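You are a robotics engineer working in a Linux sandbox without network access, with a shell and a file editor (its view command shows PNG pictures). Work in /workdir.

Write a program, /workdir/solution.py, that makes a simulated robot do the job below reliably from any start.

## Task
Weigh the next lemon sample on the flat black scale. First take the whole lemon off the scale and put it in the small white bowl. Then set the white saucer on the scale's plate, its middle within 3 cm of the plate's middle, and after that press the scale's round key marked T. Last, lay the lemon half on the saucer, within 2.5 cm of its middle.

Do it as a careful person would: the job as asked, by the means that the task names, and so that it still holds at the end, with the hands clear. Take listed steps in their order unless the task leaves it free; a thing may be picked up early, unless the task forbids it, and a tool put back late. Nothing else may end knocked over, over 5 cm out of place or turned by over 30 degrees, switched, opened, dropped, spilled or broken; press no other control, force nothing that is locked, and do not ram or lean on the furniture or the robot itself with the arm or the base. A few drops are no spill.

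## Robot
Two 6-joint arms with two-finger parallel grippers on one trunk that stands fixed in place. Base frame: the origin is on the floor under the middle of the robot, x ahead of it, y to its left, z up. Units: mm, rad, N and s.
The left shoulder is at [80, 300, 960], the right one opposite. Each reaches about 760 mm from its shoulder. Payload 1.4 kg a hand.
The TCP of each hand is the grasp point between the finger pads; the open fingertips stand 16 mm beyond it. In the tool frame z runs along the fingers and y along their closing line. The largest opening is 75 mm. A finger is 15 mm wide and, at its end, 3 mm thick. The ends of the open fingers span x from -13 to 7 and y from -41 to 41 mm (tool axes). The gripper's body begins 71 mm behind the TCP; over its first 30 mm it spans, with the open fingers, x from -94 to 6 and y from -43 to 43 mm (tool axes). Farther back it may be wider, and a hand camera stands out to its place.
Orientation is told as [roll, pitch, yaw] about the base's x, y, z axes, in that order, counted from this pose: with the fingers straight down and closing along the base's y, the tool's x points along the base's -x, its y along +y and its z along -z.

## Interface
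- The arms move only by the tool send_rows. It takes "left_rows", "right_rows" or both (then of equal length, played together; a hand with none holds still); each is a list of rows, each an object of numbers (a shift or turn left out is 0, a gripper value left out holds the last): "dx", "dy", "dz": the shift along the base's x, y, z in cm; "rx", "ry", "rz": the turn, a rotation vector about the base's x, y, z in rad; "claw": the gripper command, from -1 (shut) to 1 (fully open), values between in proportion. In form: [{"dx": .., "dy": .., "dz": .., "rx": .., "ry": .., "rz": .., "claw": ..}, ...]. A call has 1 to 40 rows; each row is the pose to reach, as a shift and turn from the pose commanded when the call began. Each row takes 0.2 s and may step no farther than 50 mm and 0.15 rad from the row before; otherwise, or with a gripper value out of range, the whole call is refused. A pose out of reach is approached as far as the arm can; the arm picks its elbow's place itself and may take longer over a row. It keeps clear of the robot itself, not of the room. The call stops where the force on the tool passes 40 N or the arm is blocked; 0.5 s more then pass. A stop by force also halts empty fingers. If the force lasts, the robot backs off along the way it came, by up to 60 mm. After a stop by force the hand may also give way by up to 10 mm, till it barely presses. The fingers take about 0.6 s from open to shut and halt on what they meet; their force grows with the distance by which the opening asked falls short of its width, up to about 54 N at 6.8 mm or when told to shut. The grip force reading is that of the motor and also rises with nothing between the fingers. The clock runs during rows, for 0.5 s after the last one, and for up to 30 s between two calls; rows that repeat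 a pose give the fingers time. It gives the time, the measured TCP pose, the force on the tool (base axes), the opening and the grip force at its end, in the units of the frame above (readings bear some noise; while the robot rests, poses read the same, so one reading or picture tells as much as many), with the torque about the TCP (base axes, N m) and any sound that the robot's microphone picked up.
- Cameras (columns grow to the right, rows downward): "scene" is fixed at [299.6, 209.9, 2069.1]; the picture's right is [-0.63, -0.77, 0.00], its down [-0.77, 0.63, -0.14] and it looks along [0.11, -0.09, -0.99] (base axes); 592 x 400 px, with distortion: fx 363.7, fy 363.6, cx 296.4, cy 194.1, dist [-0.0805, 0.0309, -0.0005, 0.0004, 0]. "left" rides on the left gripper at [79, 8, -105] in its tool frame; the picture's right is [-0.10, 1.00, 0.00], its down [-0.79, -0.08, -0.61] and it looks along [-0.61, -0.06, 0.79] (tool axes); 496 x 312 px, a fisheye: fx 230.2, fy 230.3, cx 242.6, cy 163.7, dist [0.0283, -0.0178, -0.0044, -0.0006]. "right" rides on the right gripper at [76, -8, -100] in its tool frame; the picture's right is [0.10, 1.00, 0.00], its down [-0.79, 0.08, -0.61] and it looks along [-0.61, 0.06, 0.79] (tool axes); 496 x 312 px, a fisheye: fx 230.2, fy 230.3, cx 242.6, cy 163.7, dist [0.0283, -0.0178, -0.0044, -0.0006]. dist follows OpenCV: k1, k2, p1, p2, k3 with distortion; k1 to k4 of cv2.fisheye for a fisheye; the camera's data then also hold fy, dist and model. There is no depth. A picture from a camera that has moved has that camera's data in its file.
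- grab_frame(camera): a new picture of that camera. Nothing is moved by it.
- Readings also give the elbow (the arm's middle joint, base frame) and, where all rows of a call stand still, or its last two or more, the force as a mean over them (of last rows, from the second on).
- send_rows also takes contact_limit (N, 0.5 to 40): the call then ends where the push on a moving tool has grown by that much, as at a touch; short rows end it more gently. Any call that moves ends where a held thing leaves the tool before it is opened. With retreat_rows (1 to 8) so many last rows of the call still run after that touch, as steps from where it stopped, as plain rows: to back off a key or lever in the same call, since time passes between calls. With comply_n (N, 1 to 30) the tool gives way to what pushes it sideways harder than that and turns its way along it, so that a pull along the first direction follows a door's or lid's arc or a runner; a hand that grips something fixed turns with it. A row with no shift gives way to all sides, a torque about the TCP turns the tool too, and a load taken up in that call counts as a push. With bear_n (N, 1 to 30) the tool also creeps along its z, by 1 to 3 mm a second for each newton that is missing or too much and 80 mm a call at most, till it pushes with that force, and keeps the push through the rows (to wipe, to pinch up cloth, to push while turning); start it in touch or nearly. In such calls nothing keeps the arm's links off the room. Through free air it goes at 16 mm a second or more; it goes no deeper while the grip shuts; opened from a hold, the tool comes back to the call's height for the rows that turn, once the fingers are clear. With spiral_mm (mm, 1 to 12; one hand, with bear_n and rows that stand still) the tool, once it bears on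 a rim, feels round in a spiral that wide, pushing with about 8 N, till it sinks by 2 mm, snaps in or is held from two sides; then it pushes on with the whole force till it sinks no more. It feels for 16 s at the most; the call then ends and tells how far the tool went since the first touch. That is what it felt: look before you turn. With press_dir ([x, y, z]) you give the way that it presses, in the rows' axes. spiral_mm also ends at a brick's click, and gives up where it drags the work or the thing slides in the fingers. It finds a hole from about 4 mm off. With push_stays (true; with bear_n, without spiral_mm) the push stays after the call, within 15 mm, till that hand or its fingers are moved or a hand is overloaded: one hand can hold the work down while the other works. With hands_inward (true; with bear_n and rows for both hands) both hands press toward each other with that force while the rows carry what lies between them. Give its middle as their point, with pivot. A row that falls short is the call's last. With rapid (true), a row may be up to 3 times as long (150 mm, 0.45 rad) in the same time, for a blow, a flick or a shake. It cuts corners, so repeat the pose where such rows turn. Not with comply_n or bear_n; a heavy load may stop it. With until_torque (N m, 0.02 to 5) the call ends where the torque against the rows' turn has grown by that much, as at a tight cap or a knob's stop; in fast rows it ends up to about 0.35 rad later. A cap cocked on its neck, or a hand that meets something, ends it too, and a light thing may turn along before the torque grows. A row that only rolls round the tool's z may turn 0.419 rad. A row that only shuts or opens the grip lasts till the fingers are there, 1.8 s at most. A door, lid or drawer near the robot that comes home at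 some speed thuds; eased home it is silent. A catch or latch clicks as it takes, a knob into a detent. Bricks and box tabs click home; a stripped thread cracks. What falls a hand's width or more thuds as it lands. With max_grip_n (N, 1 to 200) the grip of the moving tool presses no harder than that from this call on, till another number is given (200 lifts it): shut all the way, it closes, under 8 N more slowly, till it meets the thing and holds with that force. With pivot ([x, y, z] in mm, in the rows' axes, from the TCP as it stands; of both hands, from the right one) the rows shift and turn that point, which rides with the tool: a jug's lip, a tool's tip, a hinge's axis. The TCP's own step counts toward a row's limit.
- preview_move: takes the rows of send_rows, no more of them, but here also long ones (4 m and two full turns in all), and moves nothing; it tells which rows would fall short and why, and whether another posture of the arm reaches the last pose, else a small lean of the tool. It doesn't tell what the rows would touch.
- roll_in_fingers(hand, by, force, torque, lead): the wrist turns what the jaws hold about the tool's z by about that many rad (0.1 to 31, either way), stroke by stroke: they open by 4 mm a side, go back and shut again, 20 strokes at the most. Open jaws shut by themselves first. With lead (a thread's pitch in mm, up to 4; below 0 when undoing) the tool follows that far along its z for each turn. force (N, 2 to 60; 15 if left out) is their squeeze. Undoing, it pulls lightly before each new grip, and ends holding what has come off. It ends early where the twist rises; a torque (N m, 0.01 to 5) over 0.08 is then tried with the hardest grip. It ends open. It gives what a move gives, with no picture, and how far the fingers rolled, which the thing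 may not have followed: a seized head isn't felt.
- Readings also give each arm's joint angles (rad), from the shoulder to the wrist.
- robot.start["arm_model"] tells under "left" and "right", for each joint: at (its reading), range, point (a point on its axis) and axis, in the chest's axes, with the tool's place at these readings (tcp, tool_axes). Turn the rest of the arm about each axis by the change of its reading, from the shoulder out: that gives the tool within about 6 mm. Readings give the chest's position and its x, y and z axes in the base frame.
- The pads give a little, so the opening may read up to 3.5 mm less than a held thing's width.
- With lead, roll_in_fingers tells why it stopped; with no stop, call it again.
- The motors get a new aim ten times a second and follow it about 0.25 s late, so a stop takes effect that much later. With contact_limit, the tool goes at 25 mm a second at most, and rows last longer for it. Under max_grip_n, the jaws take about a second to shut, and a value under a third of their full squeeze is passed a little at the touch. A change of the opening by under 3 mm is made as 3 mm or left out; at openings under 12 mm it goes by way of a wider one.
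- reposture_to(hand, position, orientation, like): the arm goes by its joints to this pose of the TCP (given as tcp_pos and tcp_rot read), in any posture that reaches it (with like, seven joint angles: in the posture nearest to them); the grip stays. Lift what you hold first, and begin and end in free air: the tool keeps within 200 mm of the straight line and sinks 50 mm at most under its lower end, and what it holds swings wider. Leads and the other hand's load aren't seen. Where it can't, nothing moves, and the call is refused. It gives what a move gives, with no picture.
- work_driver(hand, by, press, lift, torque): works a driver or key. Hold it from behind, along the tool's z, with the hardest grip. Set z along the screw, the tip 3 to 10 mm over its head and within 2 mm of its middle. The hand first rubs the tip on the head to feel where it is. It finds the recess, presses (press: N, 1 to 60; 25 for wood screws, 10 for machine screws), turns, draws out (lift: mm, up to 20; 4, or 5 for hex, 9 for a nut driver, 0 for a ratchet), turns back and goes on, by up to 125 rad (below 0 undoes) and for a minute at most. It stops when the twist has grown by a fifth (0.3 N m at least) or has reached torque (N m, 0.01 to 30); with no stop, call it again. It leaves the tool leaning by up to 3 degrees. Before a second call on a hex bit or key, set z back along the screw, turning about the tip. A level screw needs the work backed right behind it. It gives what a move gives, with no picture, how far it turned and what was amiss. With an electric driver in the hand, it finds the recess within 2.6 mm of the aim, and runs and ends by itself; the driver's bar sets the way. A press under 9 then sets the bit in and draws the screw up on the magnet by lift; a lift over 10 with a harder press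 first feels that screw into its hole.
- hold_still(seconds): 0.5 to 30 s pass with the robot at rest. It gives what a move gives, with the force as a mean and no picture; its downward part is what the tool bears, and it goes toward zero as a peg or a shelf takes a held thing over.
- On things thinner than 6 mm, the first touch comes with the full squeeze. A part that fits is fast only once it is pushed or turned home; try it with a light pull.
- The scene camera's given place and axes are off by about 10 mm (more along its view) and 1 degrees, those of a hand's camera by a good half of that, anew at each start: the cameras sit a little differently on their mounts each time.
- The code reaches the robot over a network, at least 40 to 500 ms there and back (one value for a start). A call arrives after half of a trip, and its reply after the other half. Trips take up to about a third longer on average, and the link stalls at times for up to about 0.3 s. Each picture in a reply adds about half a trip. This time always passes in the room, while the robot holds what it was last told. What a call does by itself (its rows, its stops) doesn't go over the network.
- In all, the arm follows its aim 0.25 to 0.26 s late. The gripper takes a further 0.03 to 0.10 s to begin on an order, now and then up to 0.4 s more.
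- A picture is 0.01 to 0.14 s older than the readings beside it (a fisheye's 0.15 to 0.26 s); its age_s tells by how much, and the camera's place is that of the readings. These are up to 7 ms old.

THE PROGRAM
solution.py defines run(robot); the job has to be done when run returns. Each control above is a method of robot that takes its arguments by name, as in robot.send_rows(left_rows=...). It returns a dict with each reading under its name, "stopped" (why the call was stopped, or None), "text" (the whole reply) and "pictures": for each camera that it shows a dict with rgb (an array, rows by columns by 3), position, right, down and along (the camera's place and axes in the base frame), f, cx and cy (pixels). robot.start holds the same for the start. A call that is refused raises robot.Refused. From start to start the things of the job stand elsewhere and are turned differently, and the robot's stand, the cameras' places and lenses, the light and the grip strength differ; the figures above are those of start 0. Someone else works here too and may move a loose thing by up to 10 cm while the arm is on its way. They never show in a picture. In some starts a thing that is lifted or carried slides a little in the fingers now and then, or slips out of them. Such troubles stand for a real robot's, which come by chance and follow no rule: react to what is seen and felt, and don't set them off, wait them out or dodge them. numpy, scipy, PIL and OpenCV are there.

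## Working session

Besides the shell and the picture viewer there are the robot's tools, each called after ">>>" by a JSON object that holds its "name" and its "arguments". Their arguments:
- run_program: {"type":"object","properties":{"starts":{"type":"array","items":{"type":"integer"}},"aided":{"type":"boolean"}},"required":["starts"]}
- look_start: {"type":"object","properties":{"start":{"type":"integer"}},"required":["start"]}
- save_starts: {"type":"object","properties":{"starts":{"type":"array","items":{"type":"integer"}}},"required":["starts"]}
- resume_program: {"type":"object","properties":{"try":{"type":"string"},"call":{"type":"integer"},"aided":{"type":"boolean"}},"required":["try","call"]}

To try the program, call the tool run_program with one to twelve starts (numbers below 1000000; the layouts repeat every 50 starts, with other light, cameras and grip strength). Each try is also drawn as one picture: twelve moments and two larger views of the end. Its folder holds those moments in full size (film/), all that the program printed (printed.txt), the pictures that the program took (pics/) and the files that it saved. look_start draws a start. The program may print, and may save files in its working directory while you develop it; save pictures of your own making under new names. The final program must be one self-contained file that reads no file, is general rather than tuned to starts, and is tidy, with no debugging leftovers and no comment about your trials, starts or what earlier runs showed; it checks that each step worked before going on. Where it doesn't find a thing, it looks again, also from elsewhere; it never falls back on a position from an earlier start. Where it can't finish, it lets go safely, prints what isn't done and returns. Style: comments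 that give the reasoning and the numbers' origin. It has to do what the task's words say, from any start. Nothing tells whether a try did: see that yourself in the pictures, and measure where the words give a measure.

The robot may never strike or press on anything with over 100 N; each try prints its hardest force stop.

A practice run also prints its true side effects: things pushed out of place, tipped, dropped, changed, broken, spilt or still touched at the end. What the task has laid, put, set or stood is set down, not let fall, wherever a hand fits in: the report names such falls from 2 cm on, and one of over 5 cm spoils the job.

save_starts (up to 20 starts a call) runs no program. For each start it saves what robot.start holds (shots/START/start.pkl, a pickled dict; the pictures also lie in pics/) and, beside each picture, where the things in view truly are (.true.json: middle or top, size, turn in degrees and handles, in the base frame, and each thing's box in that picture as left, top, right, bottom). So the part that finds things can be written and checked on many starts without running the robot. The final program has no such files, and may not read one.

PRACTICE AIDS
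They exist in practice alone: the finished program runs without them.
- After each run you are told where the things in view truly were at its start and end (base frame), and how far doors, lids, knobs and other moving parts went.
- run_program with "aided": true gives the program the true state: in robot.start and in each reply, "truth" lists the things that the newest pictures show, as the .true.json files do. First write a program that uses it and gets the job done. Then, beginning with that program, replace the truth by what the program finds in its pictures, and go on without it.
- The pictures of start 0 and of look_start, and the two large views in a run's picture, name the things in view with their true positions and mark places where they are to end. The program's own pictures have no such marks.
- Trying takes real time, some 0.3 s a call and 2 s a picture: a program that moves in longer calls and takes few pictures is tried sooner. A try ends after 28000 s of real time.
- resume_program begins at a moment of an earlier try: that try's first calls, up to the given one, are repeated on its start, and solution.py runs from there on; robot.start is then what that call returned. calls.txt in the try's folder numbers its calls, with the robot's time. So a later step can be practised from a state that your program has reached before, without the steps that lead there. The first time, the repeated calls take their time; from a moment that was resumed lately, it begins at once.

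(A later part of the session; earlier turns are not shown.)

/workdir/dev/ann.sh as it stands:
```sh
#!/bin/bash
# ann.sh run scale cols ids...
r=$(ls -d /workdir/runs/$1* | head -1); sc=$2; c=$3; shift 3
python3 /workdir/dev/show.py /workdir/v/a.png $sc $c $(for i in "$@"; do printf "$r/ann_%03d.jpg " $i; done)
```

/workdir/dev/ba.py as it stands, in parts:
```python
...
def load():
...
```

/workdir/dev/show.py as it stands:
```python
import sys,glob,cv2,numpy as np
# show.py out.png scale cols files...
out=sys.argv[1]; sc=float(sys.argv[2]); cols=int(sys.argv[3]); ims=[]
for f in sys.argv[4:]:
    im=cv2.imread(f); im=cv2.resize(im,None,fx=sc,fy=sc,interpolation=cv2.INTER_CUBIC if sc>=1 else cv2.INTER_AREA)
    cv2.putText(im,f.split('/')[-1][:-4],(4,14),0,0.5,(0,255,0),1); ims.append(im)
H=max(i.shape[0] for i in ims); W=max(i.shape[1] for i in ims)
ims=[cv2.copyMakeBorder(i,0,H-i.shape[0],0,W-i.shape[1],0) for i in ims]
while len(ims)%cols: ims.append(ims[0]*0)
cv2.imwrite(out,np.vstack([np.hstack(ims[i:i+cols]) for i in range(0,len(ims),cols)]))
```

```bash
cd /workdir; for r in runs/013_*; do echo == $r; grep -E "pressed|text width|!!|SETBACK" $r/trace.txt | cut -c1-200; done; sed -n '/TARE/,$p' runs/013_start19/trace.txt | cut -c1-220
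```

```text
== runs/013_start10
[172.2]   !! None ['heard: click']
[172.2]   pressed F [2.4, -3.3, 5.0] tip-key [ 0.6 -0.1 -1.4]
[177.4]   text width 29.0
== runs/013_start13
[168.6]   !! None ['heard: click']
[168.6]   pressed F [6.2, 3.0, 6.3] tip-key [ 0.1 -0.8 -1.4]
[173.5]   text width 28.0
== runs/013_start14
[158.2]   !! None ['heard: click']
[158.2]   pressed F [-0.2, 0.2, 2.4] tip-key [ 1.  -0.4 -3.1]
[162.8]   text width 28.0
== runs/013_start16
[168.5]   !! None ['heard: click']
[168.5]   pressed F [2.8, 2.6, 4.3] tip-key [ 0.5 -0.6 -2.7]
[173.1]   text width 28.0
== runs/013_start17
[108.8]   !! None ['right hand out of reach, approached as far as the arm can: row 4 (row 4: the arm would meet the other arm; short by 6.0 mm and 0.0 rad)']
[109.8]   !! None ['right hand out of reach, approached as far as the arm can: row 1 (row 1: the arm would meet the other arm; short by 4.0 mm and 0.0 rad)']
[110.7]   !! None ['right hand out of reach, approached as far as the arm can: row 1 (row 1: the arm would meet the other arm; short by 5.0 mm and 0.0 rad)']
[111.7]   !! None ['right hand out of reach, approached as far as the arm can: row 1 (row 1: the arm would meet the other arm; short by 5.0 mm and 0.0 rad)']
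[112.9]   !! None ['right hand out of reach, approached as far as the arm can: row 1 (row 1: the arm would meet the other arm; short by 5.0 mm and 0.0 rad)']
[113.8]   !! None ['right hand out of reach, approached as far as the arm can: row 1 (row 1: the arm would meet the other arm; short by 5.0 mm and 0.0 rad)']
[114.8]   !! None ['right hand out of reach, approached as far as the arm can: row 1 (row 1: the arm would meet the other arm; short by 5.0 mm and 0.0 rad)']
[115.8]   !! None ['right hand out of reach, approached as far as the arm can: row 1 (row 1: the arm would meet the other arm; short by 5.0 mm and 0.0 rad)']
[117.1]   !! None ['right hand out of reach, approached as far as the arm can: row 1 (row 1: the arm would meet the other arm; short by 4.0 mm and 0.0 rad)']
[118.0]   !! None ['right hand out of reach, approached as far as the arm can: row 1 (row 1: the arm would meet the other arm; short by 5.0 mm and 0.0 rad)']
[118.9]   !! None ['right hand out of reach, approached as far as the arm can: row 1 (row 1: the arm would meet the other arm; short by 5.0 mm and 0.0 rad)']
[119.8]   !! None ['right hand out of reach, approached as far as the arm can: row 1 (row 1: the arm would meet the other arm; short by 5.0 mm and 0.0 rad)']
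[121.6] SETBACK the saucer is not in the fingers
[208.7]   !! None ['heard: click']
[208.7]   pressed F [4.6, 2.6, 4.6] tip-key [ 0.5  1.9 -2.4]
[213.6]   text width 28.0
== runs/013_start19
[165.1]   !! None ['heard: click']
[165.1]   pressed F [4.4, 2.5, 5.6] tip-key [-0.2  0.9 -1.4]
[170.2]   text width 28.0
[192.0]   !! stopped in row 8 (right hand): the held thing left the tool; the commanded pose is now the measured one ['stopped in row 8 (right hand): the held thing left the tool; the commanded pose i
[192.0] SETBACK the right arm was stopped: stopped in row 8 (right hand): the held thing left the tool; the commanded pose is now the measured one
[222.9] SETBACK the saucer is not where it was
[236.7]   !! stopped in row 40 (right hand): the held thing left the tool; the commanded pose is now the measured one ['stopped in row 40 (right hand): the held thing left the tool; the commanded pose
[236.7] SETBACK the right arm was stopped: stopped in row 40 (right hand): the held thing left the tool; the commanded pose is now the measured one
[299.7]   !! None ['heard: click']
[299.7]   pressed F [1.1, 0.2, 3.5] tip-key [ 0.3 -0.5 -1.6]
[304.9]   text width 28.0
[317.4] SETBACK the half cannot be taken as planned
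[332.7] SETBACK the half is not where it was
[348.9] SETBACK the half cannot be taken as planned
[370.1] SETBACK the half cannot be taken as planned
[394.5] SETBACK the half cannot be taken as planned
[418.9] SETBACK the half cannot be taken as planned
== runs/013_start20
[156.7]   !! None ['heard: click']
[156.7]   pressed F [2.5, 1.6, 4.5] tip-key [ 0.9  1.  -1.7]
[161.3]   text width 28.0
== runs/013_start21
[117.1] SETBACK the saucer is not in the fingers
[147.0]   !! None ['heard: click']
[147.0]   pressed F [3.3, 2.7, 4.2] tip-key [ 1.8 -0.5 -1.3]
[152.3]   text width 28.0
== runs/013_start23
[155.2]   !! None ['heard: click']
[155.2]   pressed F [4.9, 3.5, 5.1] tip-key [ 0.2 -0.  -2.4]
[159.9]   text width 29.0
== runs/013_start26
[142.1]   !! None ['heard: click']
[142.1]   pressed F [4.5, 4.0, 4.9] tip-key [ 1.7 -0.4 -1.9]
[146.6]   text width 28.0
[149.1] TARE  
[154.3]   travel right [ 452.   -65.6 1002.7] err [0.2 0.9 0.5]
[154.3]   view 25 right bowl:s(48,89)[ -5.7 -13.6  -0.1] half:h lemon:h saucer:s(70,100)[ -4.4 -12.2   0.1] scale:s(100,100)[ -4.7 -11.8  -0. ]
[154.3]      width 47.0
[157.8]   glide right [451.3 -65.6 982.6] err [1.8 1.2 2.1] [ 0.2 -0.5 -0.1] F [-5.0, -3.7, -3.2]
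[157.8]   view 26 right bowl:s(41,78)[ -5.7 -13.6  -0.1] half:h lemon:h saucer:s(61,97)[ -4.4 -12.2   0.1] scale:s(100,100)[ -4.5 -11.8  -0. ]
[157.8]      width 47.0
[162.6]   glide right [451.4 -65.7 965.6] err [-0.4 -0.4 -0.4] [0.2 0.2 0. ] F [2.0, 1.1, 0.6]
[165.1]   !! None ['heard: click']
[165.1]   pressed F [4.4, 2.5, 5.6] tip-key [-0.2  0.9 -1.4]
[170.2]   text width 28.0
[170.2]   view 27 right scale:s(100,100)[ -4.4 -12.   -0. ]
[170.2]      width 28.0
[175.6]   travel right [ 260. -300. 1040.] err [-1.5 -0.2 -0.9]
[175.6] SURVEY  
[175.6]   view 28 scene saucer:s(100,100)[ -4.5 -12.1   0.2] bowl:s(88,100)[ -5.8 -13.5  -0.1] lemon:s(100,82)[ -5.1 -12.5  -1.5] half:s(100,100)[-6.3 -9.3  2.7] scale:s(100,100)[ -4.2 -11.7  -0. ]
[175.6] PICK RIGHT HALF c0.1 [ 439.1 -297.1  942.2] tilt48 side-8 roll4 bend2.02
[179.3]   travel right [ 372.8 -288.5 1002.4] err [ 0.5 -0.1 -2.7]
[179.3]   view 29 right bowl:s(73,83)[ -5.6 -13.2   0.5] scale:s(100,98)[ -4.1 -11.7   0. ] lemon:s(38,100)[ -5.  -12.8  -2.6] saucer:s(100,100)[ -4.6 -12.2   0. ] half:s(100,95)[ -7.2 -10.3   2.3]
[182.0]   glide right [ 405.2 -293.7  971.9] err [-0.3  0.4  1.1] [-0.3  0.1  0.3] F [-0.9, 0.7, 1.9]
[182.0]   view 30 right bowl:U(52,59)[ -5.7 -13.2   0.6] scale:s(70,97)[ -4.1 -11.8   0. ] lemon:s(36,100)[ -5.1 -12.8  -2.3] saucer:s(100,100)[ -4.6 -12.2  -0. ] half:s(100,100)[ -7.6 -11.    2.3]
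[184.3]   glide right [ 424.6 -296.9  953.8] err [-0.4 -0.5 -1.1] [-0.2  0.   0.2] F [-0.8, 1.8, 1.8]
[184.3]   view 31 right bowl:h(39,50) scale:h(34,79) lemon:h(29,100) saucer:s(100,98)[ -4.6 -12.2  -0. ] half:s(100,100)[ -7.3 -11.4   2.2]
[186.5]   glide right [ 438.1 -298.9  941.6] err [ 0.  -0.1  0.4] [ 0.3  0.2 -0. ] F [-4.1, 1.1, -0.1]
[186.5]   view 32 right bowl:h(34,37) scale:h lemon:h(29,100) saucer:s(91,90)[ -4.6 -12.2  -0. ] half:s(100,88)[ -7.2 -11.3   2.1]
[189.4]   fingers right 0 -> 50.4 force 16.0
[192.0]   !! stopped in row 8 (right hand): the held thing left the tool; the commanded pose is now the measured one ['stopped in row 8 (right hand): the held thing left the tool; the commanded pose is now the measured o
[192.0] SETBACK the right arm was stopped: stopped in row 8 (right hand): the held thing left the tool; the commanded pose is now the measured one
[192.0] RECOVER  
[193.4]   fingers right 25 -> 23.7 force 0.1
[196.1]   glide right [ 402.3 -294.8 1005.5] err [ 1.  -0.8  0.2] [ 0.2 -0.2 -0.1] F [0.8, -0.8, -1.5]
[199.3]   travel right [ 260. -300. 1040.] err [-2.1 -0.6  0.8]
[199.3] SURVEY  
[199.3]   view 33 scene saucer:s(100,100)[ -4.4 -12.1  -0. ] bowl:s(88,100)[ -5.6 -12.9   0.5] lemon:s(100,82)[ -4.9 -12.7  -2.5] half:s(100,100)[ -6.4 -11.8   0. ] scale:s(100,100)[ -3.9 -11.6   0. ]
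[199.3] PICK RIGHT HALF c0.1 [ 439.  -305.4  940.7] tilt36 side29 roll-43 bend1.63
[204.3]   travel right [ 401.5 -342.6 1013.5] err [-0.1  0.9 -2.8]
[204.3]   view 34 right bowl:h(48,56) scale:s(59,100)[ -4.2 -11.6  -0.1] lemon:h saucer:s(59,100)[ -4.4 -12.1  -0.1] half:s(100,100)[ -6.5 -11.5   0.2]
[207.0]   glide right [ 420.2 -323.7  977.3] err [0.6 0.7 0.5] [0.1 0.2 0.4] F [-1.7, -1.2, 2.3]
[207.0]   view 35 right bowl:h(45,24) scale:h(41,70) lemon:h saucer:s(55,100)[ -4.5 -12.   -0.1] half:s(100,100)[ -6.8 -11.1   0.3]
[209.3]   glide right [ 431.1 -312.1  955.6] err [-0.2 -0.1 -0.5] [-0.1 -0.4 -0.4] F [-1.4, -0.2, 1.3]
[209.3]   view 36 right bowl:h(43,29) scale:h(25,7) lemon:h saucer:s(55,100)[ -4.5 -12.   -0.1] half:s(100,100)[ -6.8 -11.4   0.3]
[211.2]   glide right [ 438.6 -305.   941. ] err [ 0.  -0.9  1. ] [-0.1 -0.1 -0.1] F [-0.6, -0.8, 2.1]
[211.2]   view 37 right bowl:h(43,25) scale:h lemon:h saucer:s(55,97)[ -4.5 -12.   -0.1] half:s(100,86)[ -6.7 -11.3   0.4]
[214.6]   fingers right 0 -> 50.6 force 16.6
[216.7]   glide right [ 438.2 -305.7  966.7] err [-2.2 -0.2 -1.1] [ 0.   0.5 -0.1] F [0.0, -1.0, -2.2]
[216.7]   view 38 right bowl:U(59,39)[ -5.7 -12.7  -0.3] scale:s(100,88)[ -4.2 -11.6  -0.1] lemon:h(30,76) saucer:s(32,94)[ -4.5 -12.   -0.1] half:s(71,82)[ -5.4 -11.2   0.3]
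[216.7]      in hand half [ 5.  -0.8 19.9] axis [-58.    1.9 -81.5] tilt 0.6
[216.7] PUT RIGHT HALF 
[216.7]   plan put c0.2 [545.5 -17.8 964.1] tilt36 side10 roll-10 bend0.58 
[222.9]   travel right [545.5 -17.8 992.1] err [-1.  -3.4  3.2]
[222.9]   search right saucer True [583.1 101.2 925.1]
[222.9] SETBACK the saucer is not where it was
[222.9]   view 39 right bowl:h scale:s(73,100)[ -4.3 -11.5  -0.1] lemon:h half:U(95,68)[ -3.9 -10.3  25.1] saucer:s(48,89)[  2.2  22.8 -12.9]
[222.9]      in hand half [ 5.  -0.8 19.9] axis [-58.    1.9 -81.5] tilt 3.7
[222.9] RECOVER  
[222.9] SURVEY  
[222.9]   view 40 scene saucer:s(89,100)[ -4.1 -11.4  -0.3] bowl:s(88,100)[ -5.5 -11.9  -0.6] lemon:s(98,82)[ -4.9 -11.8  -3.7] scale:s(100,100)[ -4.  -10.6  -0.1]
[222.9]      in hand half [ 5.  -0.8 19.9] axis [-58.    1.9 -81.5] tilt 3.7
[222.9] PUT RIGHT HALF 
[222.9]   plan put c0.2 [ 446.8 -163.4  939.4] tilt36 side-35 roll97 bend1.05 relay
[236.7]   !! stopped in row 40 (right hand): the held thing left the tool; the commanded pose is now the measured one ['stopped in row 40 (right hand): the held thing left the tool; the commanded pose is now the measured
[236.7] SETBACK the right arm was stopped: stopped in row 40 (right hand): the held thing left the tool; the commanded pose is now the measured one
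[236.7] RECOVER  
[238.3]   fingers right 25 -> 25.1 force 0.1
[241.2]   glide right [ 444.2 -129.  1012.7] err [-0.   1.4 -1.2] [0.4 0.4 0.2] F [4.4, 2.1, 0.4]
[246.4]   travel right [ 260. -300. 1040.] err [-1.5 -0.5 -0.4]
[246.4] SURVEY  
[246.4]   view 41 scene saucer:s(100,100)[ -3.6 -11.8  -0.1] bowl:s(88,100)[ -4.8 -12.5  -0.5] lemon:s(100,82)[ -4.1 -12.3  -3.7] half:s(100,91)[ -7.6 -15.3  -0. ] scale:s(100,100)[ -3.6 -11.2  -0.1]
[246.4] PICK LEFT SAUCER c0.1 [507.9  85.1 960. ] tilt69 side4 roll-92 bend2.05
[253.9]   travel left [427.5 109.4 992.3] err [-0.9  0.8 -0.5]
[253.9]   view 42 left bowl:h scale:h lemon:h half:h saucer:s(100,100)[ -3.3 -11.5   0.2]
[256.8]   glide left [468.   97.6 976.3] err [-0.5  0.5 -0.9] [-0.3 -0.   0.2] F [-4.1, 1.1, 0.6]
[256.8]   view 43 left bowl:h scale:h lemon:h half:h saucer:s(98,100)[ -2.9 -10.7   0.2]
[259.1]   glide left [492.5  91.1 966.7] err [-0.3  0.5  0.3] [0.3 0.  0.1] F [-4.0, 0.4, 1.0]
[259.1]   view 44 left bowl:h scale:h lemon:h half:h saucer:s(93,100)[ -2.7 -10.7   0.2]
[261.1]   glide left [508.8  86.1 960.3] err [ 0.5 -0.3  0.4] [-0.2  0.1  0.2] F [-3.7, 1.1, 0.8]
[261.1]   view 45 left bowl:h scale:h lemon:h half:h saucer:s(89,90)[ -2.9 -11.    0.2]
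[262.8]   fingers left 0 -> 1.4 force 55.0
[266.5]   glide left [508.1  86.7 978.6] err [-1.1  1.4 -3. ] [0.4 0.5 0.1] F [0.9, -1.0, -3.8]
[266.5]   view 46 left bowl:h scale:h lemon:h half:h saucer:s(70,100)[-4.1 -9.7  2.4]
[266.5]      in hand saucer [ -1.5 -10.6  72.8] axis [ -0.4 -92.5 -37.9] tilt 0.4
[266.5] PUT LEFT SAUCER 
[266.5]   plan put c0.1 [489.8  16.6 958.9] tilt66 side3 roll-92 bend1.93 
[269.9]   travel left [489.8  16.6 980.9] err [ 0.  -0.3  2.5]
[269.9]   view 47 left bowl:h lemon:h half:h saucer:s(70,100)[-4.2 -9.6  1. ] scale:s(100,100)[ -3.  -11.5  -0.1]
[269.9]      in hand saucer [ -1.3 -10.6  73. ] axis [ -0.5 -92.6 -37.6] tilt 1.8
[269.9]   plan put c0.1 [489.6  17.1 957.4] tilt67 side4 roll-92 bend1.95 
[271.6]   glide left [489.6  17.1 979.4] err [ 0.1 -1.4 -0.1] [ 0.1  0.3 -0.1] F [0.2, 0.9, 1.2]
[271.6]   view 48 left bowl:h lemon:h half:h saucer:s(70,100)[ -5.6 -11.9   1.2] scale:s(100,100)[ -3.9 -12.8  -0.1]
[271.6]      in hand saucer [ -1.2 -10.6  73.1] axis [ -0.5 -92.7 -37.6] tilt 1.3
[271.6]   plan put c0.1 [488.5  16.1 957.4] tilt67 side4 roll-92 bend1.95 
[273.5]   glide left [488.5  16.1 967.4] err [-0.1  0.4  0.9] [-0.1  0.2 -0. ] F [0.5, -0.4, 1.2]
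[273.5]   view 49 left bowl:h lemon:h half:h saucer:s(70,100)[ -4.9 -12.1   1.1] scale:s(100,100)[ -3.9 -13.1  -0.1]
[273.5]      in hand saucer [ -1.2 -10.6  73.2] axis [ -0.5 -92.7 -37.6] tilt 1.2
[273.5]   plan put c0.1 [488.4  16.1 957.5] tilt67 side4 roll-92 bend1.95 
[273.5] LET_GO LEFT SAUCER 
[277.8]   fingers left 18 -> 18.4 force 0.1
[281.0]   glide left [438.2  40.1 981.3] err [ 2.  -1.2  0.2] [ 0.  -0.3 -0.3] F [3.0, -1.6, -0.3]
[287.8]   travel left [ 260.  300. 1040.] err [ 1.7  0.4 -4. ]
[287.8] SURVEY  
[287.8]   view 50 scene saucer:s(100,100)[ -4.6 -11.7   0. ] bowl:s(84,100)[ -5.  -12.3  -0.6] lemon:s(100,84)[ -4.4 -12.2  -3.8] half:s(100,91)[ -7.9 -15.1  -0. ] scale:s(100,100)[ -3.7 -11.3  -0.1]
[287.8] TARE  
[293.0]   travel right [ 452.3  -65.2 1002.5] err [1.2 0.3 1.7]
[293.0]   view 51 right bowl:s(48,81)[ -5.  -11.9  -0.6] lemon:h half:M(62,14)[ -7.9 -15.   -0. ] saucer:s(70,97)[ -4.7 -11.7   0.1] scale:s(100,100)[ -4.3 -11.3  -0.1]
[293.0]      width 28.0
[295.1]   glide right [451.6 -65.1 982.5] err [ 0.3  0.5 -3.6] [ 0.   0.2 -0. ] F [-5.4, -4.2, -2.5]
[295.1]   view 52 right bowl:s(39,86)[ -5.  -11.9  -0.6] lemon:h half:M(79,20)[ -7.9 -15.   -0. ] saucer:s(55,97)[ -4.7 -11.7   0.1] scale:s(100,100)[ -4.4 -10.9  -0.1]
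[295.1]      width 28.0
[297.2]   glide right [451.5 -64.8 965.5] err [ 0.2 -0.4 -0.8] [-0.5  0.2 -0.3] F [5.9, 3.8, 2.2]
[299.7]   !! None ['heard: click']
[299.7]   pressed F [1.1, 0.2, 3.5] tip-key [ 0.3 -0.5 -1.6]
[304.9]   text width 28.0
[304.9]   view 53 right scale:s(100,100)[ -4.4 -11.   -0.1]
[304.9]      width 28.0
[310.2]   travel right [ 260. -300. 1040.] err [-0.   0.5 -0.4]
[310.2] SURVEY  
[310.2]   view 54 scene saucer:s(100,100)[ -4.7 -11.6   0.1] bowl:s(82,100)[ -4.9 -12.   -0.6] lemon:s(100,84)[ -4.4 -12.1  -3.9] half:s(100,91)[ -8.  -14.9  -0. ] scale:s(100,100)[ -4.  -11.   -0.1]
[310.2] PICK RIGHT HALF c0.0 [ 442.1 -145.3  939.7] tilt45 side0 roll4 bend1.85
[314.0]   travel right [ 383.1 -169.2 1003.4] err [-1.3 -0.7 -1. ]
[314.0]   search right half False 
[314.0]   view 55 right bowl:s(70,85)[ -4.7 -12.   -0.5] scale:s(100,98)[ -4.  -11.   -0.1] lemon:s(39,100)[ -4.3 -11.9  -3.7] saucer:s(77,100)[ -4.7 -11.7  -0.1] half:U(100,36)[ -8. -15.  -0.]
[314.0]   view 56 scene half:s(100,91)[ -8.5 -15.   -0. ]
[317.4]   glide right [ 412.1 -157.3  971.6] err [-0.7 -0.3 -0. ] [-0.1  0.1 -0. ] F [-1.2, -0.3, 1.8]
[317.4]   search right half False 
[317.4]   view 57 right bowl:s(68,68)[ -4.6 -12.2  -0.4] scale:s(100,96)[ -3.9 -11.1  -0.1] lemon:s(36,100)[ -4.2 -11.9  -3.6] saucer:s(66,97)[ -4.7 -11.8  -0.1] half:U(100,36)[ -8.5 -15.   -0. ]
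[317.4] SETBACK the half cannot be taken as planned
[317.4]   view 58 scene half:s(100,96)[ -9.3 -15.2  -0. ]
[317.4] RECOVER  
[319.9]   fingers right 75.0 -> 75.0 force 0.1
[322.6]   glide right [ 378.3 -170.  1006.8] err [1.6 0.2 1.4] [ 0.2 -0.4  0. ] F [0.2, -0.2, -2.4]
[326.1]   travel right [ 260. -300. 1040.] err [ 0.7  0.2 -0.6]
[326.1] SURVEY  
[326.1]   view 59 scene saucer:s(100,100)[ -4.7 -11.7  -0.1] bowl:s(86,100)[ -4.8 -12.1  -0.4] lemon:s(100,82)[ -4.3 -12.   -3.7] half:s(100,91)[ -8.5 -15.2  -0.1] scale:s(100,100)[ -3.9 -11.1  -0.1]
[326.1] PICK LEFT HALF c0.0 [ 443.8 -139.1  940.3] tilt39 side-0 roll0 bend0.67
[332.7]   travel left [ 406.6  -96.4 1010.3] err [-1.   2.6  2.1]
[332.7]   search left half False 
[332.7]   view 60 left bowl:s(45,76)[ -5.  -12.3  -0.4] scale:s(71,100)[ -4.  -10.9  -0.1] lemon:s(36,100)[ -4.4 -12.1  -3.5] saucer:s(84,100)[ -4.5 -11.8  -0.1] half:M(100,38)[ -8.5 -15.2  -0.1]
[332.7] SETBACK the half is not where it was
[332.7]   view 61 scene half:s(38,100)[ -9.  -14.2  -0.1]
[332.7] RECOVER  
[339.4]   travel left [ 260.  300. 1040.] err [ 1.5 -1.   0.8]
[339.4] SURVEY  
[339.4]   view 62 scene saucer:s(100,100)[ -4.6 -11.7  -0.1] bowl:s(88,100)[ -5.1 -12.2  -0.3] lemon:s(100,84)[ -4.4 -12.2  -3.5] half:s(100,91)[ -8.4 -15.1  -0.1] scale:s(100,100)[ -4.  -11.   -0.1]
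[339.4] PICK RIGHT HALF c0.1 [ 445.6 -147.8  940.6] tilt36 side28 roll-42 bend1.46
[345.6]   travel right [ 425.  -196.5 1013.4] err [ 0.1 -0.  -1.7]
[345.6]   search right half False 
[345.6]   view 63 right bowl:s(41,100)[ -5.4 -11.6  -0.3] scale:s(100,100)[ -3.8 -11.1  -0.1] lemon:h saucer:s(70,100)[ -4.7 -11.7  -0.1] half:U(100,38)[ -8.5 -15.   -0.1]
[345.6]   view 64 scene half:s(100,91)[ -8.5 -15.3  -0.1]
[348.9]   glide right [ 435.2 -172.4  977. ] err [-0.6 -0.5  1.8] [ 0.   0.2 -0.1] F [-0.1, 0.0, 2.2]
[348.9]   search right half False 
[348.9]   view 65 right bowl:h scale:s(100,100)[ -3.8 -11.1  -0.1] lemon:h saucer:s(64,100)[ -4.7 -11.7  -0.1] half:U(100,38)[ -8.5 -15.3  -0.1]
[348.9] SETBACK the half cannot be taken as planned
[348.9]   view 66 scene half:s(100,95)[ -8.9 -15.3  -0.1]
[348.9] RECOVER  
[351.0]   fingers right 75.0 -> 75.0 force 0.0
[354.0]   glide right [ 423.3 -199.3 1018.9] err [ 0.8  0.3 -3.8] [-0.   0.1  0.2] F [0.0, 0.9, -2.4]
[359.6]   travel right [ 260. -300. 1040.] err [ 0.7 -0.1  1.6]
[359.6] SURVEY  
[359.6]   view 67 scene saucer:s(100,100)[ -4.7 -11.6  -0.1] bowl:s(88,100)[ -5.2 -11.8  -0.3] lemon:s(100,84)[ -4.5 -12.   -3.5] half:s(100,86)[ -8.5 -15.3  -0.1] scale:s(100,100)[ -4.  -11.   -0.1]
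[359.6] PICK LEFT HALF c0.5 [ 441.8 -141.4  940. ] tilt42 side22 roll-27 bend0.63
[366.5]   travel left [ 384.8 -122.  1006.9] err [ 1.1  0.9 -1.2]
[366.5]   search left half False 
[366.5]   view 68 left bowl:s(41,83)[ -5.4 -12.1  -0.2] scale:s(100,100)[ -4.  -10.9  -0.1] lemon:s(36,100)[ -4.5 -12.   -3.5] saucer:s(100,100)[ -4.6 -11.7  -0.1] half:U(100,48)[ -8.5 -15.3  -0.1]
[366.5]   view 69 scene half:s(100,91)[ -9.1 -14.8  -0.1]
[370.1]   glide left [ 412.8 -131.2  973.4] err [-0.5  0.9  1.9] [ 0.2 -0.1  0. ] F [-2.4, 3.3, -0.9]
[370.1]   search left half False 
[370.1]   view 70 left bowl:h(43,42) scale:s(100,100)[ -4.  -10.9  -0.1] lemon:s(36,100)[ -4.4 -11.7  -3.4] saucer:s(100,100)[ -4.6 -11.7  -0. ] half:U(100,39)[ -9.1 -14.8  -0.1]
[370.1] SETBACK the half cannot be taken as planned
[370.1]   view 71 scene half:s(48,96)[ -9.3 -14.4  -0.1]
[370.1] RECOVER  
[372.8]   fingers left 75.0 -> 75.0 force 0.1
[375.8]   glide left [ 379.6 -120.9 1012.3] err [ 0.2 -1.1 -7.9] [0.3 0.6 0.1] F [3.5, -4.2, 1.7]
[382.0]   travel left [ 260.  300. 1040.] err [-0.6 -0.1  0.7]
[382.0] SURVEY  
[382.0]   view 72 scene saucer:s(100,100)[ -4.7 -11.6  -0. ] bowl:s(88,100)[ -5.3 -12.   -0.2] lemon:s(98,82)[ -4.5 -11.8  -3.4] half:s(100,89)[ -8.5 -14.9  -0.1] scale:s(100,100)[ -4.  -11.   -0.1]
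[382.0] PICK RIGHT HALF c0.3 [ 448.9 -148.7  940. ] tilt42 side43 roll-91 bend1.03
[391.2]   travel right [ 464.1 -206.9 1006.9] err [-1.5  1.7  1.1]
[391.2]   search right half False 
[391.2]   view 73 right bowl:h scale:U(100,79)[ -4.  -11.   -0.1] lemon:h saucer:s(91,100)[ -4.6 -11.7  -0. ] half:U(100,29)[ -8.5 -14.9  -0.1]
[391.2]   view 74 scene half:s(100,91)[ -8.2 -14.9  -0.1]
[394.5]   glide right [ 456.8 -177.9  973.4] err [ 0.1  0.9 -0.8] [ 0.1 -0.1 -0. ] F [-2.8, 0.2, -0.1]
[394.5]   search right half False 
[394.5]   view 75 right bowl:h scale:M(100,38)[ -4.1 -11.   -0.1] lemon:h saucer:s(73,100)[ -4.7 -11.7  -0. ] half:U(100,4)[ -8.2 -14.9  -0.1]
[394.5] SETBACK the half cannot be taken as planned
[394.5]   view 76 scene half:s(100,93)[ -8.2 -14.9  -0.1]
[394.5] RECOVER  
[396.7]   fingers right 75.0 -> 75.0 force 0.0
[399.7]   glide right [ 463.8 -210.7 1009.4] err [-0.8 -0.3 -3. ] [-0.3  0.8 -0. ] F [2.9, -0.7, -0.7]
[408.1]   travel right [ 260. -300. 1040.] err [0.3 0.3 3. ]
[408.1] SURVEY  
[408.1]   view 77 scene saucer:s(100,100)[ -4.7 -11.6  -0. ] bowl:s(88,100)[ -5.2 -11.9  -0.2] lemon:s(96,81)[ -4.6 -11.8  -3.5] half:s(100,91)[ -8.1 -14.9  -0.1] scale:s(100,100)[ -4.1 -11.   -0.1]
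[408.1] PICK LEFT HALF c0.8 [ 445.8 -136.9  939.6] tilt45 side-19 roll20 bend0.82
[415.2]   travel left [ 425.4  -76.6 1003.3] err [-1.7  0.7 -2.5]
[415.2]   search left half False 
[415.2]   view 78 left bowl:s(38,90)[ -5.5 -12.2  -0.2] scale:s(41,100)[ -4.2 -11.   -0.1] lemon:h saucer:s(57,100)[ -4.5 -11.4  -0. ] half:U(100,39)[ -8.1 -14.9  -0.1]
[415.2]   view 79 scene half:h
[418.9]   glide left [ 435.6 -106.8  971.5] err [-0.1  0.1  0.4] [-0.2 -0.1  0.2] F [-3.7, 3.6, -1.7]
[418.9]   search left half False 
[418.9]   view 80 left bowl:h(27,67) scale:s(34,100)[ -4.3 -11.1  -0.1] lemon:h saucer:s(43,100)[ -4.4 -11.4  -0. ] half:U(100,38)[ -8.1 -14.9  -0.1]
[418.9] SETBACK the half cannot be taken as planned
[418.9]   view 81 scene half:h
[418.9] GIVE_UP  
[418.9] RECOVER  
[421.4]   fingers left 75.0 -> 75.0 force 0.0
[424.4]   glide left [ 424.1  -73.1 1007. ] err [ 0.8 -0.9 -4.1] [ 0.2  0.  -0.2] F [4.8, -4.0, 1.1]
[430.4]   travel left [ 260.  300. 1040.] err [-1.  -0.7  4.5]
```

```bash
cd /workdir; dev/ann.sh 013_start19 1 4 32 37 38 39 40 41 55 57 60 63 68 73
```

```text
(no output)
```

View /workdir/v/a.png

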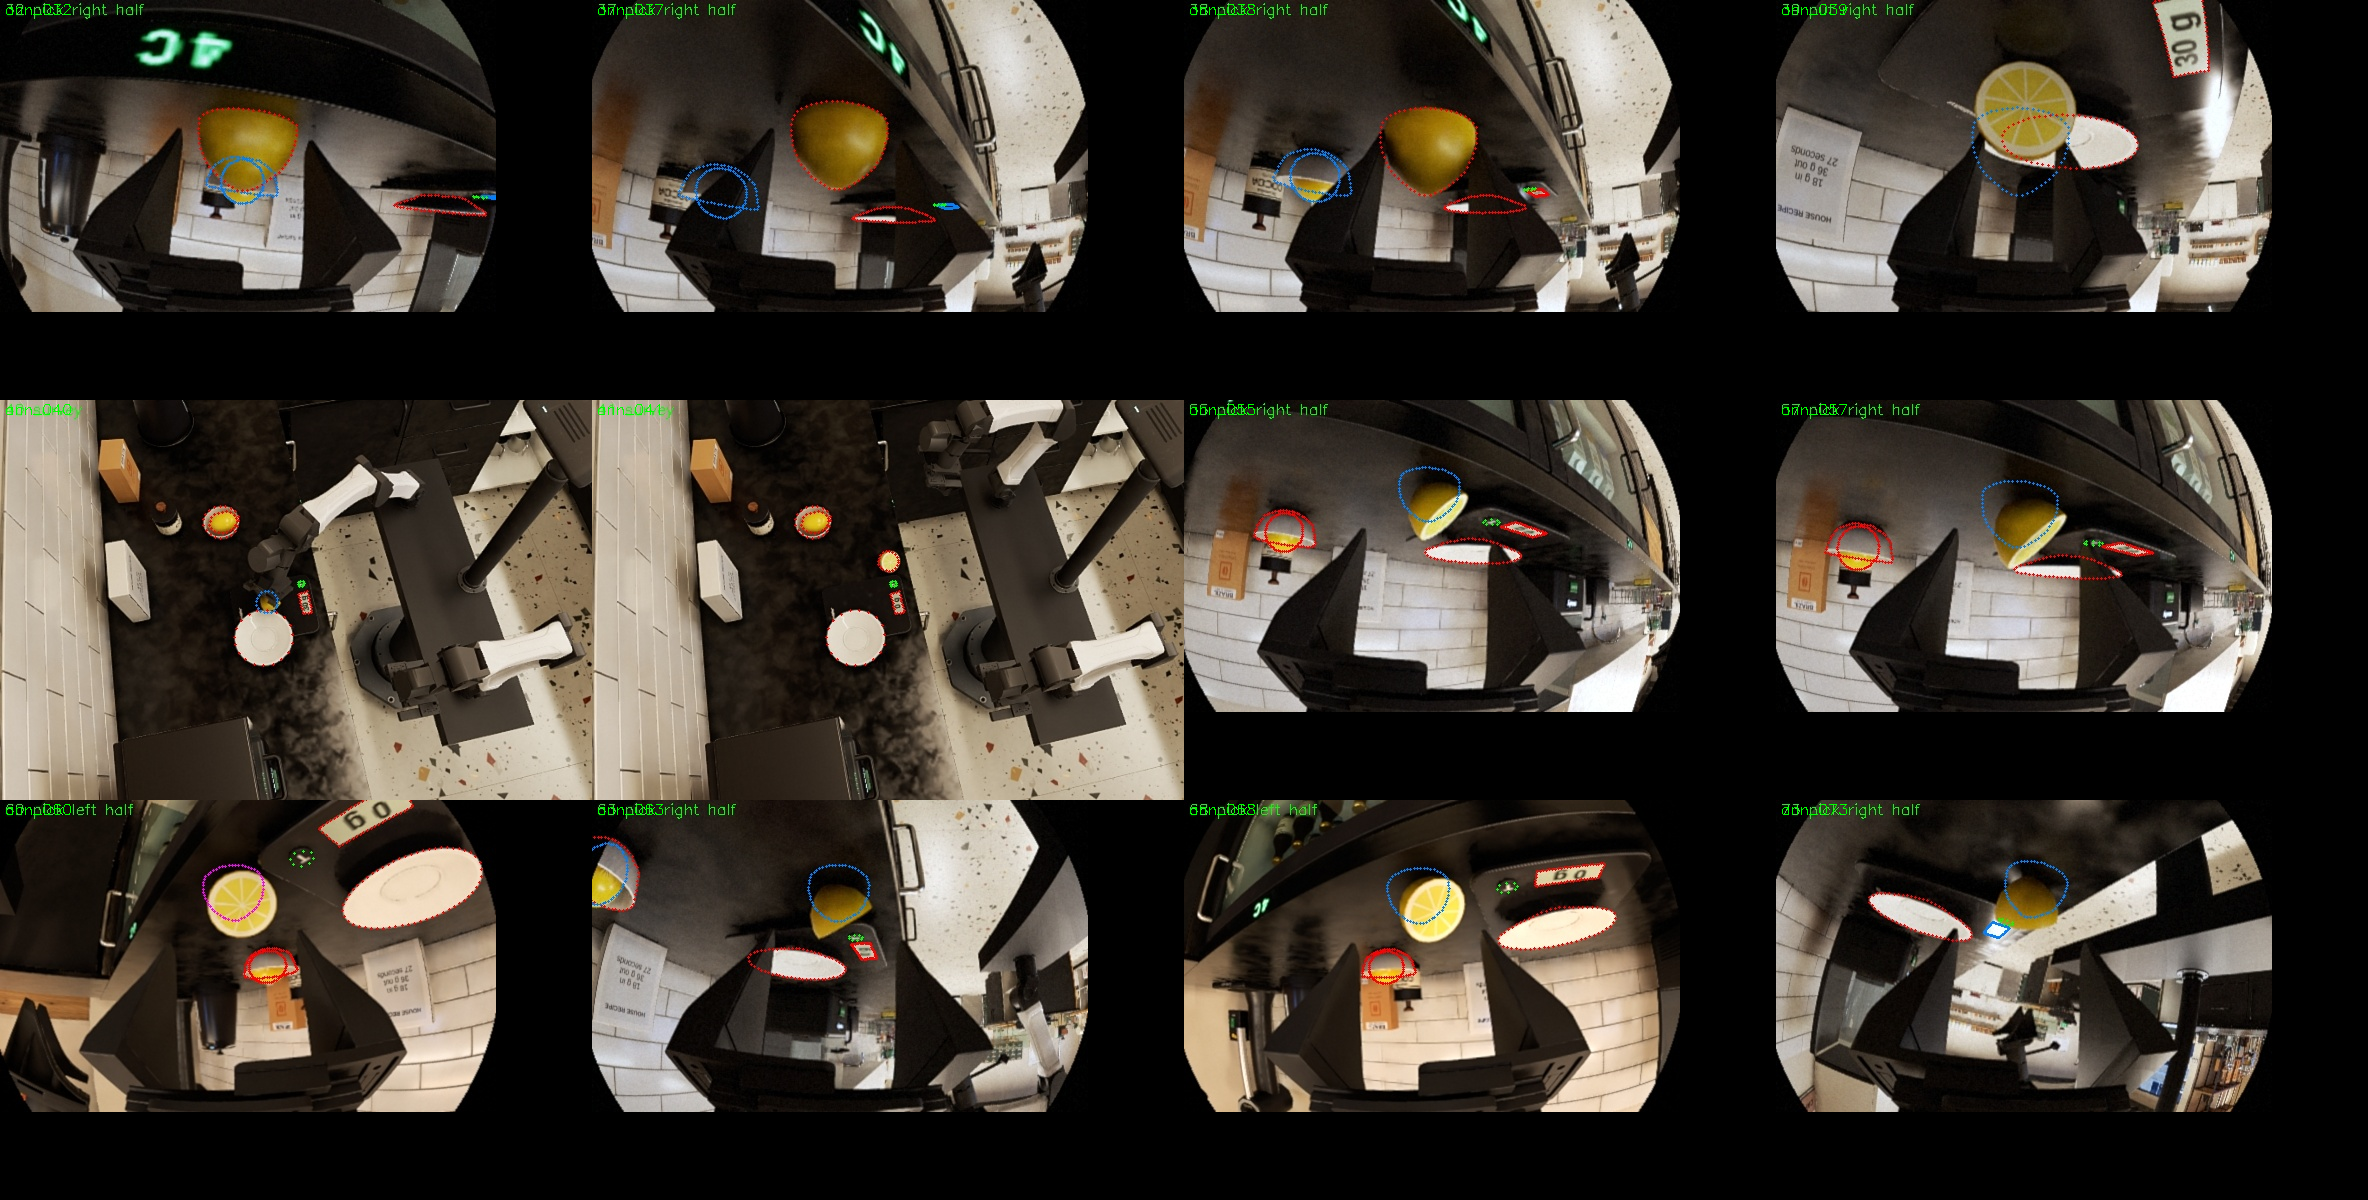

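```bash
cd /workdir; grep -v '!!' runs/013_start17/trace.txt | sed -n '/PICK RIGHT SAUCER/,/TARE/p' | cut -c1-200 | head -40; echo; sed -n '/PICK LEFT SAUCER/,/TARE/p' runs/013_start21/trace.txt | cut -c1-200; python3 - <<'P'
import pickle
for run,t0,t1 in (('013_start19',186,238),('013_start21',100,120)):
    st,log=pickle.load(open(f'/workdir/runs/{run}/log.pkl','rb'))
    for k,a,r in log:
        if k=='rows' and t0<r['t']<t1:
            h='left' if 'left_rows' in a else 'right'
            print(run,r['t'],h,len(a[h+'_rows']),r[h+'_tcp_pos'],'gap',r[h+'_finger_gap'],'G',r[h+'_grasp_force'],(r['stopped'] or '')[:30])
P
```

```text
[ 91.5] PICK RIGHT SAUCER c0.5 [426.3 309.7 941.6] tilt66 side-4 roll-89 bend0.85
[103.3]   travel right [384.1 239.1 978.2] err [ 3.2 -2.5 -4.2]
[103.3]   view 13 right bowl:h half:h scale:h lemon:h saucer:s(93,100)[11.2 -4.9  0.1]
[106.9]   glide right [404.8 276.2 960.8] err [-0.5  0.2  1.3] [-0.1 -0.4  0.1] F [-1.1, -5.1, 0.0]
[106.9]   view 14 right bowl:h half:h scale:h lemon:h saucer:s(91,92)[ 9.9 -3.3  0.2]
[111.7]   glide right [416.1 299.  950. ] err [ -6.6 -13.4   7.3] [ 0.2 -0.1 -0. ] F [-2.3, -5.1, 0.4]
[111.7]   view 15 right bowl:h half:h scale:h lemon:h saucer:s(91,90)[ 9.3 -2.8  0.2]
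[115.8]   glide right [423.9 313.6 942.7] err [-14.3 -27.8  14.9] [ 0.3 -0.2 -0. ] F [-2.9, -6.4, 0.0]
[115.8]   view 16 right bowl:h half:h scale:h lemon:h saucer:s(91,90)[ 9.2 -2.7  0.2]
[119.8]   glide right [423.8 313.7 942.7] err [-14.  -27.6  14.9] [ 0.3 -0.2  0.1] F [-1.4, -4.9, 0.5]
[121.6]   fingers right 0 -> 0.0 force 42.1
[121.6] SETBACK the saucer is not in the fingers
[121.6] RECOVER  
[123.8]   fingers right 25 -> 25.1 force 0.1
[126.9]   glide right [386.7 246.3 976.9] err [ -1.9   0.8 -13.1] [-1.   0.8  0.2] F [3.0, 5.1, -1.0]
[138.3]   travel right [ 260. -300. 1040.] err [-1.9  1.3 -5.7]
[138.3] SURVEY  
[138.3]   view 17 scene saucer:s(100,100)[10.6 -5.3 -0. ] bowl:s(77,100)[ 5.9  2.1 -0.2] lemon:s(100,98)[ 6.   3.1 -1.5] half:s(100,100)[4.3 7.6 3.2] scale:s(100,100)[7.4 0.3 0. ]
[138.3] PICK RIGHT SAUCER c0.3 [422.3 313.1 942.8] tilt66 side4 roll87 bend0.82
[146.6]   travel right [380.3 242.4 979.4] err [5.3 2.9 3.5]
[146.6]   view 18 right bowl:h half:h scale:h lemon:h saucer:s(100,100)[ 9.3 -3.6  0.1]
[149.8]   glide right [399.6 279.4 960.8] err [-0.   0.8  2.7] [ 0.2  0.4 -0. ] F [-3.3, -5.6, -0.3]
[149.8]   view 19 right bowl:h half:h scale:h lemon:h saucer:s(98,100)[ 8.7 -2.7  0.1]
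[152.8]   glide right [411.6 301.5 949.9] err [0.4 0.6 0.3] [ 0.1 -0.5  0.1] F [-3.1, -6.3, 0.2]
[152.8]   view 20 right bowl:h half:h scale:h lemon:h saucer:s(91,100)[ 8.7 -2.1  0.1]
[155.4]   glide right [420.  316.2 942.5] err [-0.  -0.9 -0.5] [ 0.1 -0.1  0.1] F [-4.6, -7.4, -0.1]
[155.4]   view 21 right bowl:h half:h scale:h lemon:h saucer:s(88,100)[ 8.6 -1.6  0.1]
[157.5]   fingers right 0 -> 1.6 force 58.1
[165.2]   glide right [419.1 315.6 962.9] err [-1.2 -0.2 -0.1] [-0.2 -0.1  0.5] F [2.7, 3.7, -3.9]
[165.2]   view 22 right bowl:h half:h scale:h lemon:h saucer:s(70,100)[ 9.  -1.   3.6]
[165.2]      in hand saucer [-1.5  9.8 75. ] axis [  0.8  92.9 -36.9] tilt 1.7
[165.2] PUT RIGHT SAUCER 
[165.2]   plan put c0.3 [487.    8.2 960.9] tilt66 side-16 roll97 bend1.94 
[172.9]   travel right [487.    8.2 982.9] err [0.3 1.6 5.6]
[172.9]   view 23 right bowl:h half:h lemon:h saucer:s(70,97)[ 7.  -2.6 -0.1] scale:s(100,100)[ 7.4 -0.5 -0. ]
[172.9]      in hand saucer [-1.8  9.5 74.9] axis [  0.6  93.1 -36.5] tilt 1.8
[172.9]   plan put c0.2 [486.8   7.3 959.6] tilt67 side-16 roll96 bend1.97 
[175.0]   glide right [486.8   7.3 981.6] err [1.  0.2 1.9] [ 0.1 -0.1 -0.2] F [0.9, 1.3, 0.8]
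[175.0]   view 24 right bowl:h half:h lemon:h saucer:s(70,97)[ 6.6 -3.1  0.1] scale:s(100,100)[ 7.3 -0.8 -0. ]
[175.0]      in hand saucer [-1.9  9.5 74.9] axis [  0.5  93.1 -36.6] tilt 1.5

013_start19 186.5 right 7 [443.7, -287.6, 946.2] gap 75.0 G 0.1 
013_start19 189.4 right 4 [446.1, -287.7, 947.7] gap 50.4 G 16.0 
013_start19 192.0 right 8 [444.7, -287.1, 976.2] gap 29.9 G 0.2 stopped in row 8 (right hand):
013_start19 193.4 right 4 [444.7, -287.3, 976.2] gap 23.7 G 0.1 
013_start19 196.1 right 11 [408.5, -283.9, 1009.3] gap 23.7 G 0.0 
013_start19 199.3 right 13 [265.0, -289.6, 1039.8] gap 74.8 G 0.1 
013_start19 204.3 right 19 [406.0, -332.9, 1013.5] gap 74.8 G 0.0 
013_start19 207.0 right 10 [424.2, -315.2, 982.3] gap 74.8 G 0.1 
013_start19 209.3 right 8 [433.8, -303.9, 960.3] gap 74.8 G 0.1 
013_start19 211.2 right 6 [441.6, -297.4, 947.1] gap 74.8 G 0.1 
013_start19 214.6 right 4 [441.4, -297.1, 943.3] gap 50.6 G 16.6 
013_start19 216.7 right 8 [439.3, -297.3, 970.1] gap 50.4 G 16.2 
013_start19 222.9 right 27 [545.1, -7.9, 1002.6] gap 42.3 G 15.9 
013_start19 236.7 right 40 [464.2, -137.0, 973.5] gap 14.3 G 0.6 stopped in row 40 (right hand)
013_start21 101.5 right 7 [414.8, 252.3, 942.5] gap 25.2 G 0.1 
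013_start21 103.3 right 4 [414.7, 251.9, 940.8] gap 1.6 G 56.4 
013_start21 105.3 right 7 [414.0, 248.6, 945.3] gap 1.6 G 56.1 
013_start21 107.1 right 6 [411.9, 249.1, 949.4] gap 1.6 G 56.2 
013_start21 108.9 right 6 [413.2, 249.5, 954.8] gap 1.6 G 56.2 
013_start21 110.5 right 5 [414.3, 251.7, 965.3] gap 1.6 G 56.6 
013_start21 117.1 right 28 [567.2, -2.3, 986.0] gap 0.4 G 55.5 
013_start21 118.7 right 4 [569.8, -0.9, 993.7] gap 25.4 G 0.2 
```

```bash
cd /workdir; sed -n '/PICK RIGHT SAUCER/,/TARE/p' runs/013_start21/trace.txt | cut -c1-200; cat dev/gaps.py; python3 - <<'P'
import pickle,glob
for d in sorted(glob.glob('/workdir/runs/01[0-3]*')):
    st,log=pickle.load(open(d+'/log.pkl','rb'))
    out=[];last=None
    for k,a,r in log:
        if k=='rows':
            h='left' if 'left_rows' in a else 'right'
            g=r[h+'_finger_gap']
            if r[h+'_grasp_force']>5:
                if g!=last: out.append('%s(%d)'%(g,r[h+'_grasp_force']))
                last=g
            elif last is not None: out.append('|'); last=None
    print(d[-11:],' '.join(out))
P
```

```text
[ 82.4] PICK RIGHT SAUCER c0.3 [406.3 259.9 944. ] tilt66 side-1 roll-88 bend1.25
[ 93.8]   travel right [363.2 189.8 980.6] err [ 2.6 -0.1 -3.2]
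[ 93.8]   view 13 right bowl:h half:h scale:h lemon:h saucer:s(95,100)[0.9 7.1 1.6]
[ 96.8]   glide right [385.3 225.9 962.4] err [-1.3 -0.   0.2] [-0.  -0.2  0.3] F [-2.8, -3.2, 1.0]
[ 96.8]   view 14 right bowl:h half:h scale:h lemon:h saucer:s(89,94)[1.1 7.6 1.7]
[ 99.2]   glide right [398.4 247.5 951.5] err [-2.   1.6  1. ] [ 0.1 -0.  -0. ] F [-2.8, -5.1, 0.6]
[ 99.2]   view 15 right bowl:h half:h scale:h lemon:h saucer:s(86,90)[1.2 7.9 1.7]
[101.5]   glide right [407.1 261.8 944.2] err [ 1.4 -0.6  0.4] [ 0.3 -0.1 -0.5] F [-3.1, -4.0, 0.5]
[101.5]   view 16 right bowl:h half:h scale:h lemon:h saucer:s(88,94)[1.2 8.4 1.7]
[103.3]   fingers right 0 -> 1.6 force 56.4
[110.5]   glide right [408.4 260.7 964.9] err [-0.3  0.1  2.4] [ 0.3 -0.1 -0.1] F [-0.3, -0.2, -3.8]
[110.5]   view 17 right bowl:h half:h scale:h lemon:h saucer:s(73,98)[-0.1  9.1  4.4]
[110.5]      in hand saucer [-4.4 -8.6 74.9] axis [ -1.5 -93.8 -34.6] tilt 2.9
[110.5] PUT RIGHT SAUCER 
[110.5]   plan put c0.1 [561.9   8.8 957.5] tilt69 side9 roll-93 bend1.66 
[117.1]   travel right [561.9   8.8 979.5] err [ 1.5 -1.   8.8]
[117.1] SETBACK the saucer is not in the fingers
[117.1] RECOVER  
[118.7]   fingers right 25 -> 25.4 force 0.2
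[121.7]   glide right [ 529.5  -21.3 1011.7] err [ 2.9  2.3 15.6] [ 1.5 -2.3  0. ] F [3.0, 2.6, -1.3]
[132.2]   travel right [ 260. -300. 1040.] err [-1.  -0.2  2.1]
[132.2] SURVEY  
[132.2]   view 18 scene saucer:s(100,100)[0.4 9.6 0. ] bowl:s(82,100)[ 2.6 13.8  0.3] lemon:s(100,91)[ 2.9 13.3 -2.7] half:s(100,100)[ 2.3 11.4  2.6] scale:s(100,100)[1.2 9.4 0. ]
[132.2] TARE  
import pickle,sys,glob
for r in sys.argv[1:]:
    for d in sorted(glob.glob('/workdir/runs/'+r+'*')):
        st,log=pickle.load(open(d+'/log.pkl','rb'))
        print(d)
        for h in ('left','right'):
            print(' ',h,[(e[2][h+'_finger_gap'],e[2][h+'_grasp_force']) for e in log if e[0]=='rows' and e[2][h+'_finger_gap']<15][:40])
/010_start1 53.3(23) | 1.9(51) | 0.0(35) | 51.4(19) |
010_start18 53.8(21) | 1.7(57) | 0.0(44) | 51.0(16) |
010_start28 52.7(21) 52.5(21) | 1.7(59) | 0.0(45) | 50.8(16) |
010_start35 52.9(23) | 1.4(55) | 0.0(38) | 50.4(15) | 50.1(16) 45.4(15) |
010_start41 52.4(21) | 2.0(56) 1.4(57) 0.6(57) | 0.0(41) | 50.7(16) |
010_start42 56.7(22) 56.6(21) | 1.5(50) | 0.0(39) | 50.5(16) |
010_start49 52.8(21) | 1.6(52) 1.4(52) 1.2(53) 1.0(53) | 0.0(41) | 52.6(15) 52.4(15) |
/010_start6 52.8(22) 52.5(22) | 1.8(51) 1.5(51) | 0.0(39) | 51.0(15) 50.7(18) |
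011_start11 52.9(19) 52.5(21) | 1.5(59) | 0.0(46) | 50.8(16) |
011_start15 52.5(21) | 1.9(58) | 0.0(41) | 50.4(15) 50.2(15) |
011_start22 52.7(21) 52.6(20) | 1.4(56) 1.1(55) | 0.0(39) | 50.2(16) |
011_start24 52.2(21) | 1.5(58) | 0.0(42) | 1.5(57) | 0.0(44) | 51.7(16) 51.5(16) |
011_start25 52.5(21) 52.4(21) | 2.0(52) | 0.0(40) | 50.0(15) |
011_start27 52.2(22) | 1.6(53) | 0.0(36) | 0.0(37) | 49.9(15) |
011_start44 53.0(22) 52.9(20) | 1.7(59) 1.8(60) 1.7(60) | 0.0(43) | 50.4(16) |
/011_start9 52.1(22) | 1.1(55) | 0.0(38) | 49.8(16) |
012_start10 52.2(22) | 1.2(52) | 0.0(40) | 52.5(15) |
012_start12 52.5(21) | 1.6(60) 1.3(59) 1.0(59) | 0.0(45) | 51.2(17) 50.7(16) |
/012_start2 53.3(20) | 1.3(59) | 0.0(45) | 50.4(16) 50.2(16) 47.7(16) |
012_start27 52.2(23) | 1.6(53) | 0.0(41) | 52.2(16) |
/012_start4 54.9(20) 54.6(21) | 1.4(59) | 0.0(44) | 51.5(16) |
/012_start5 54.0(22) | 1.9(51) | 0.0(34) | 50.4(17) |
/012_start7 52.7(20) 52.4(20) | 1.6(56) 1.8(57) 1.6(56) | 0.0(43) | 50.8(16) 50.6(17) |
012_start74 52.6(21) | 1.4(58) | 0.0(44) | 50.0(16) |
013_start10 52.2(21) | 2.0(53) | 0.0(41) | 50.5(15) |
013_start13 52.5(21) | 1.8(56) 2.1(56) 1.8(56) | 0.0(40) | 50.0(16) |
013_start14 53.0(22) 52.8(22) | 2.1(53) | 0.0(41) | 50.7(16) 50.5(15) |
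013_start16 52.6(20) 52.4(20) | 1.7(57) | 0.0(40) | 49.8(16) |
013_start17 52.7(20) 52.4(21) | 0.0(42) | 1.6(58) | 0.0(44) | 50.8(16) 50.5(16) 50.2(16) 49.9(16) |
013_start19 52.4(21) | 1.6(55) | 0.0(41) | 50.4(16) | 50.6(16) 50.4(16) 42.3(15) | 1.4(55) | 0.0(38) |
013_start20 52.8(20) 52.4(20) 52.2(21) 52.4(21) | 1.8(56) | 0.0(40) | 50.2(16) 50.0(15) |
013_start21 53.2(20) 52.8(21) | 1.6(56) 0.4(55) | 0.0(43) | 52.0(16) |
013_start23 52.2(21) 52.1(20) | 1.4(50) | 0.0(33) | 51.3(19) |
013_start26 52.8(21) 52.7(21) 52.2(22) | 1.5(49) | 0.0(35) | 50.6(16) |
```

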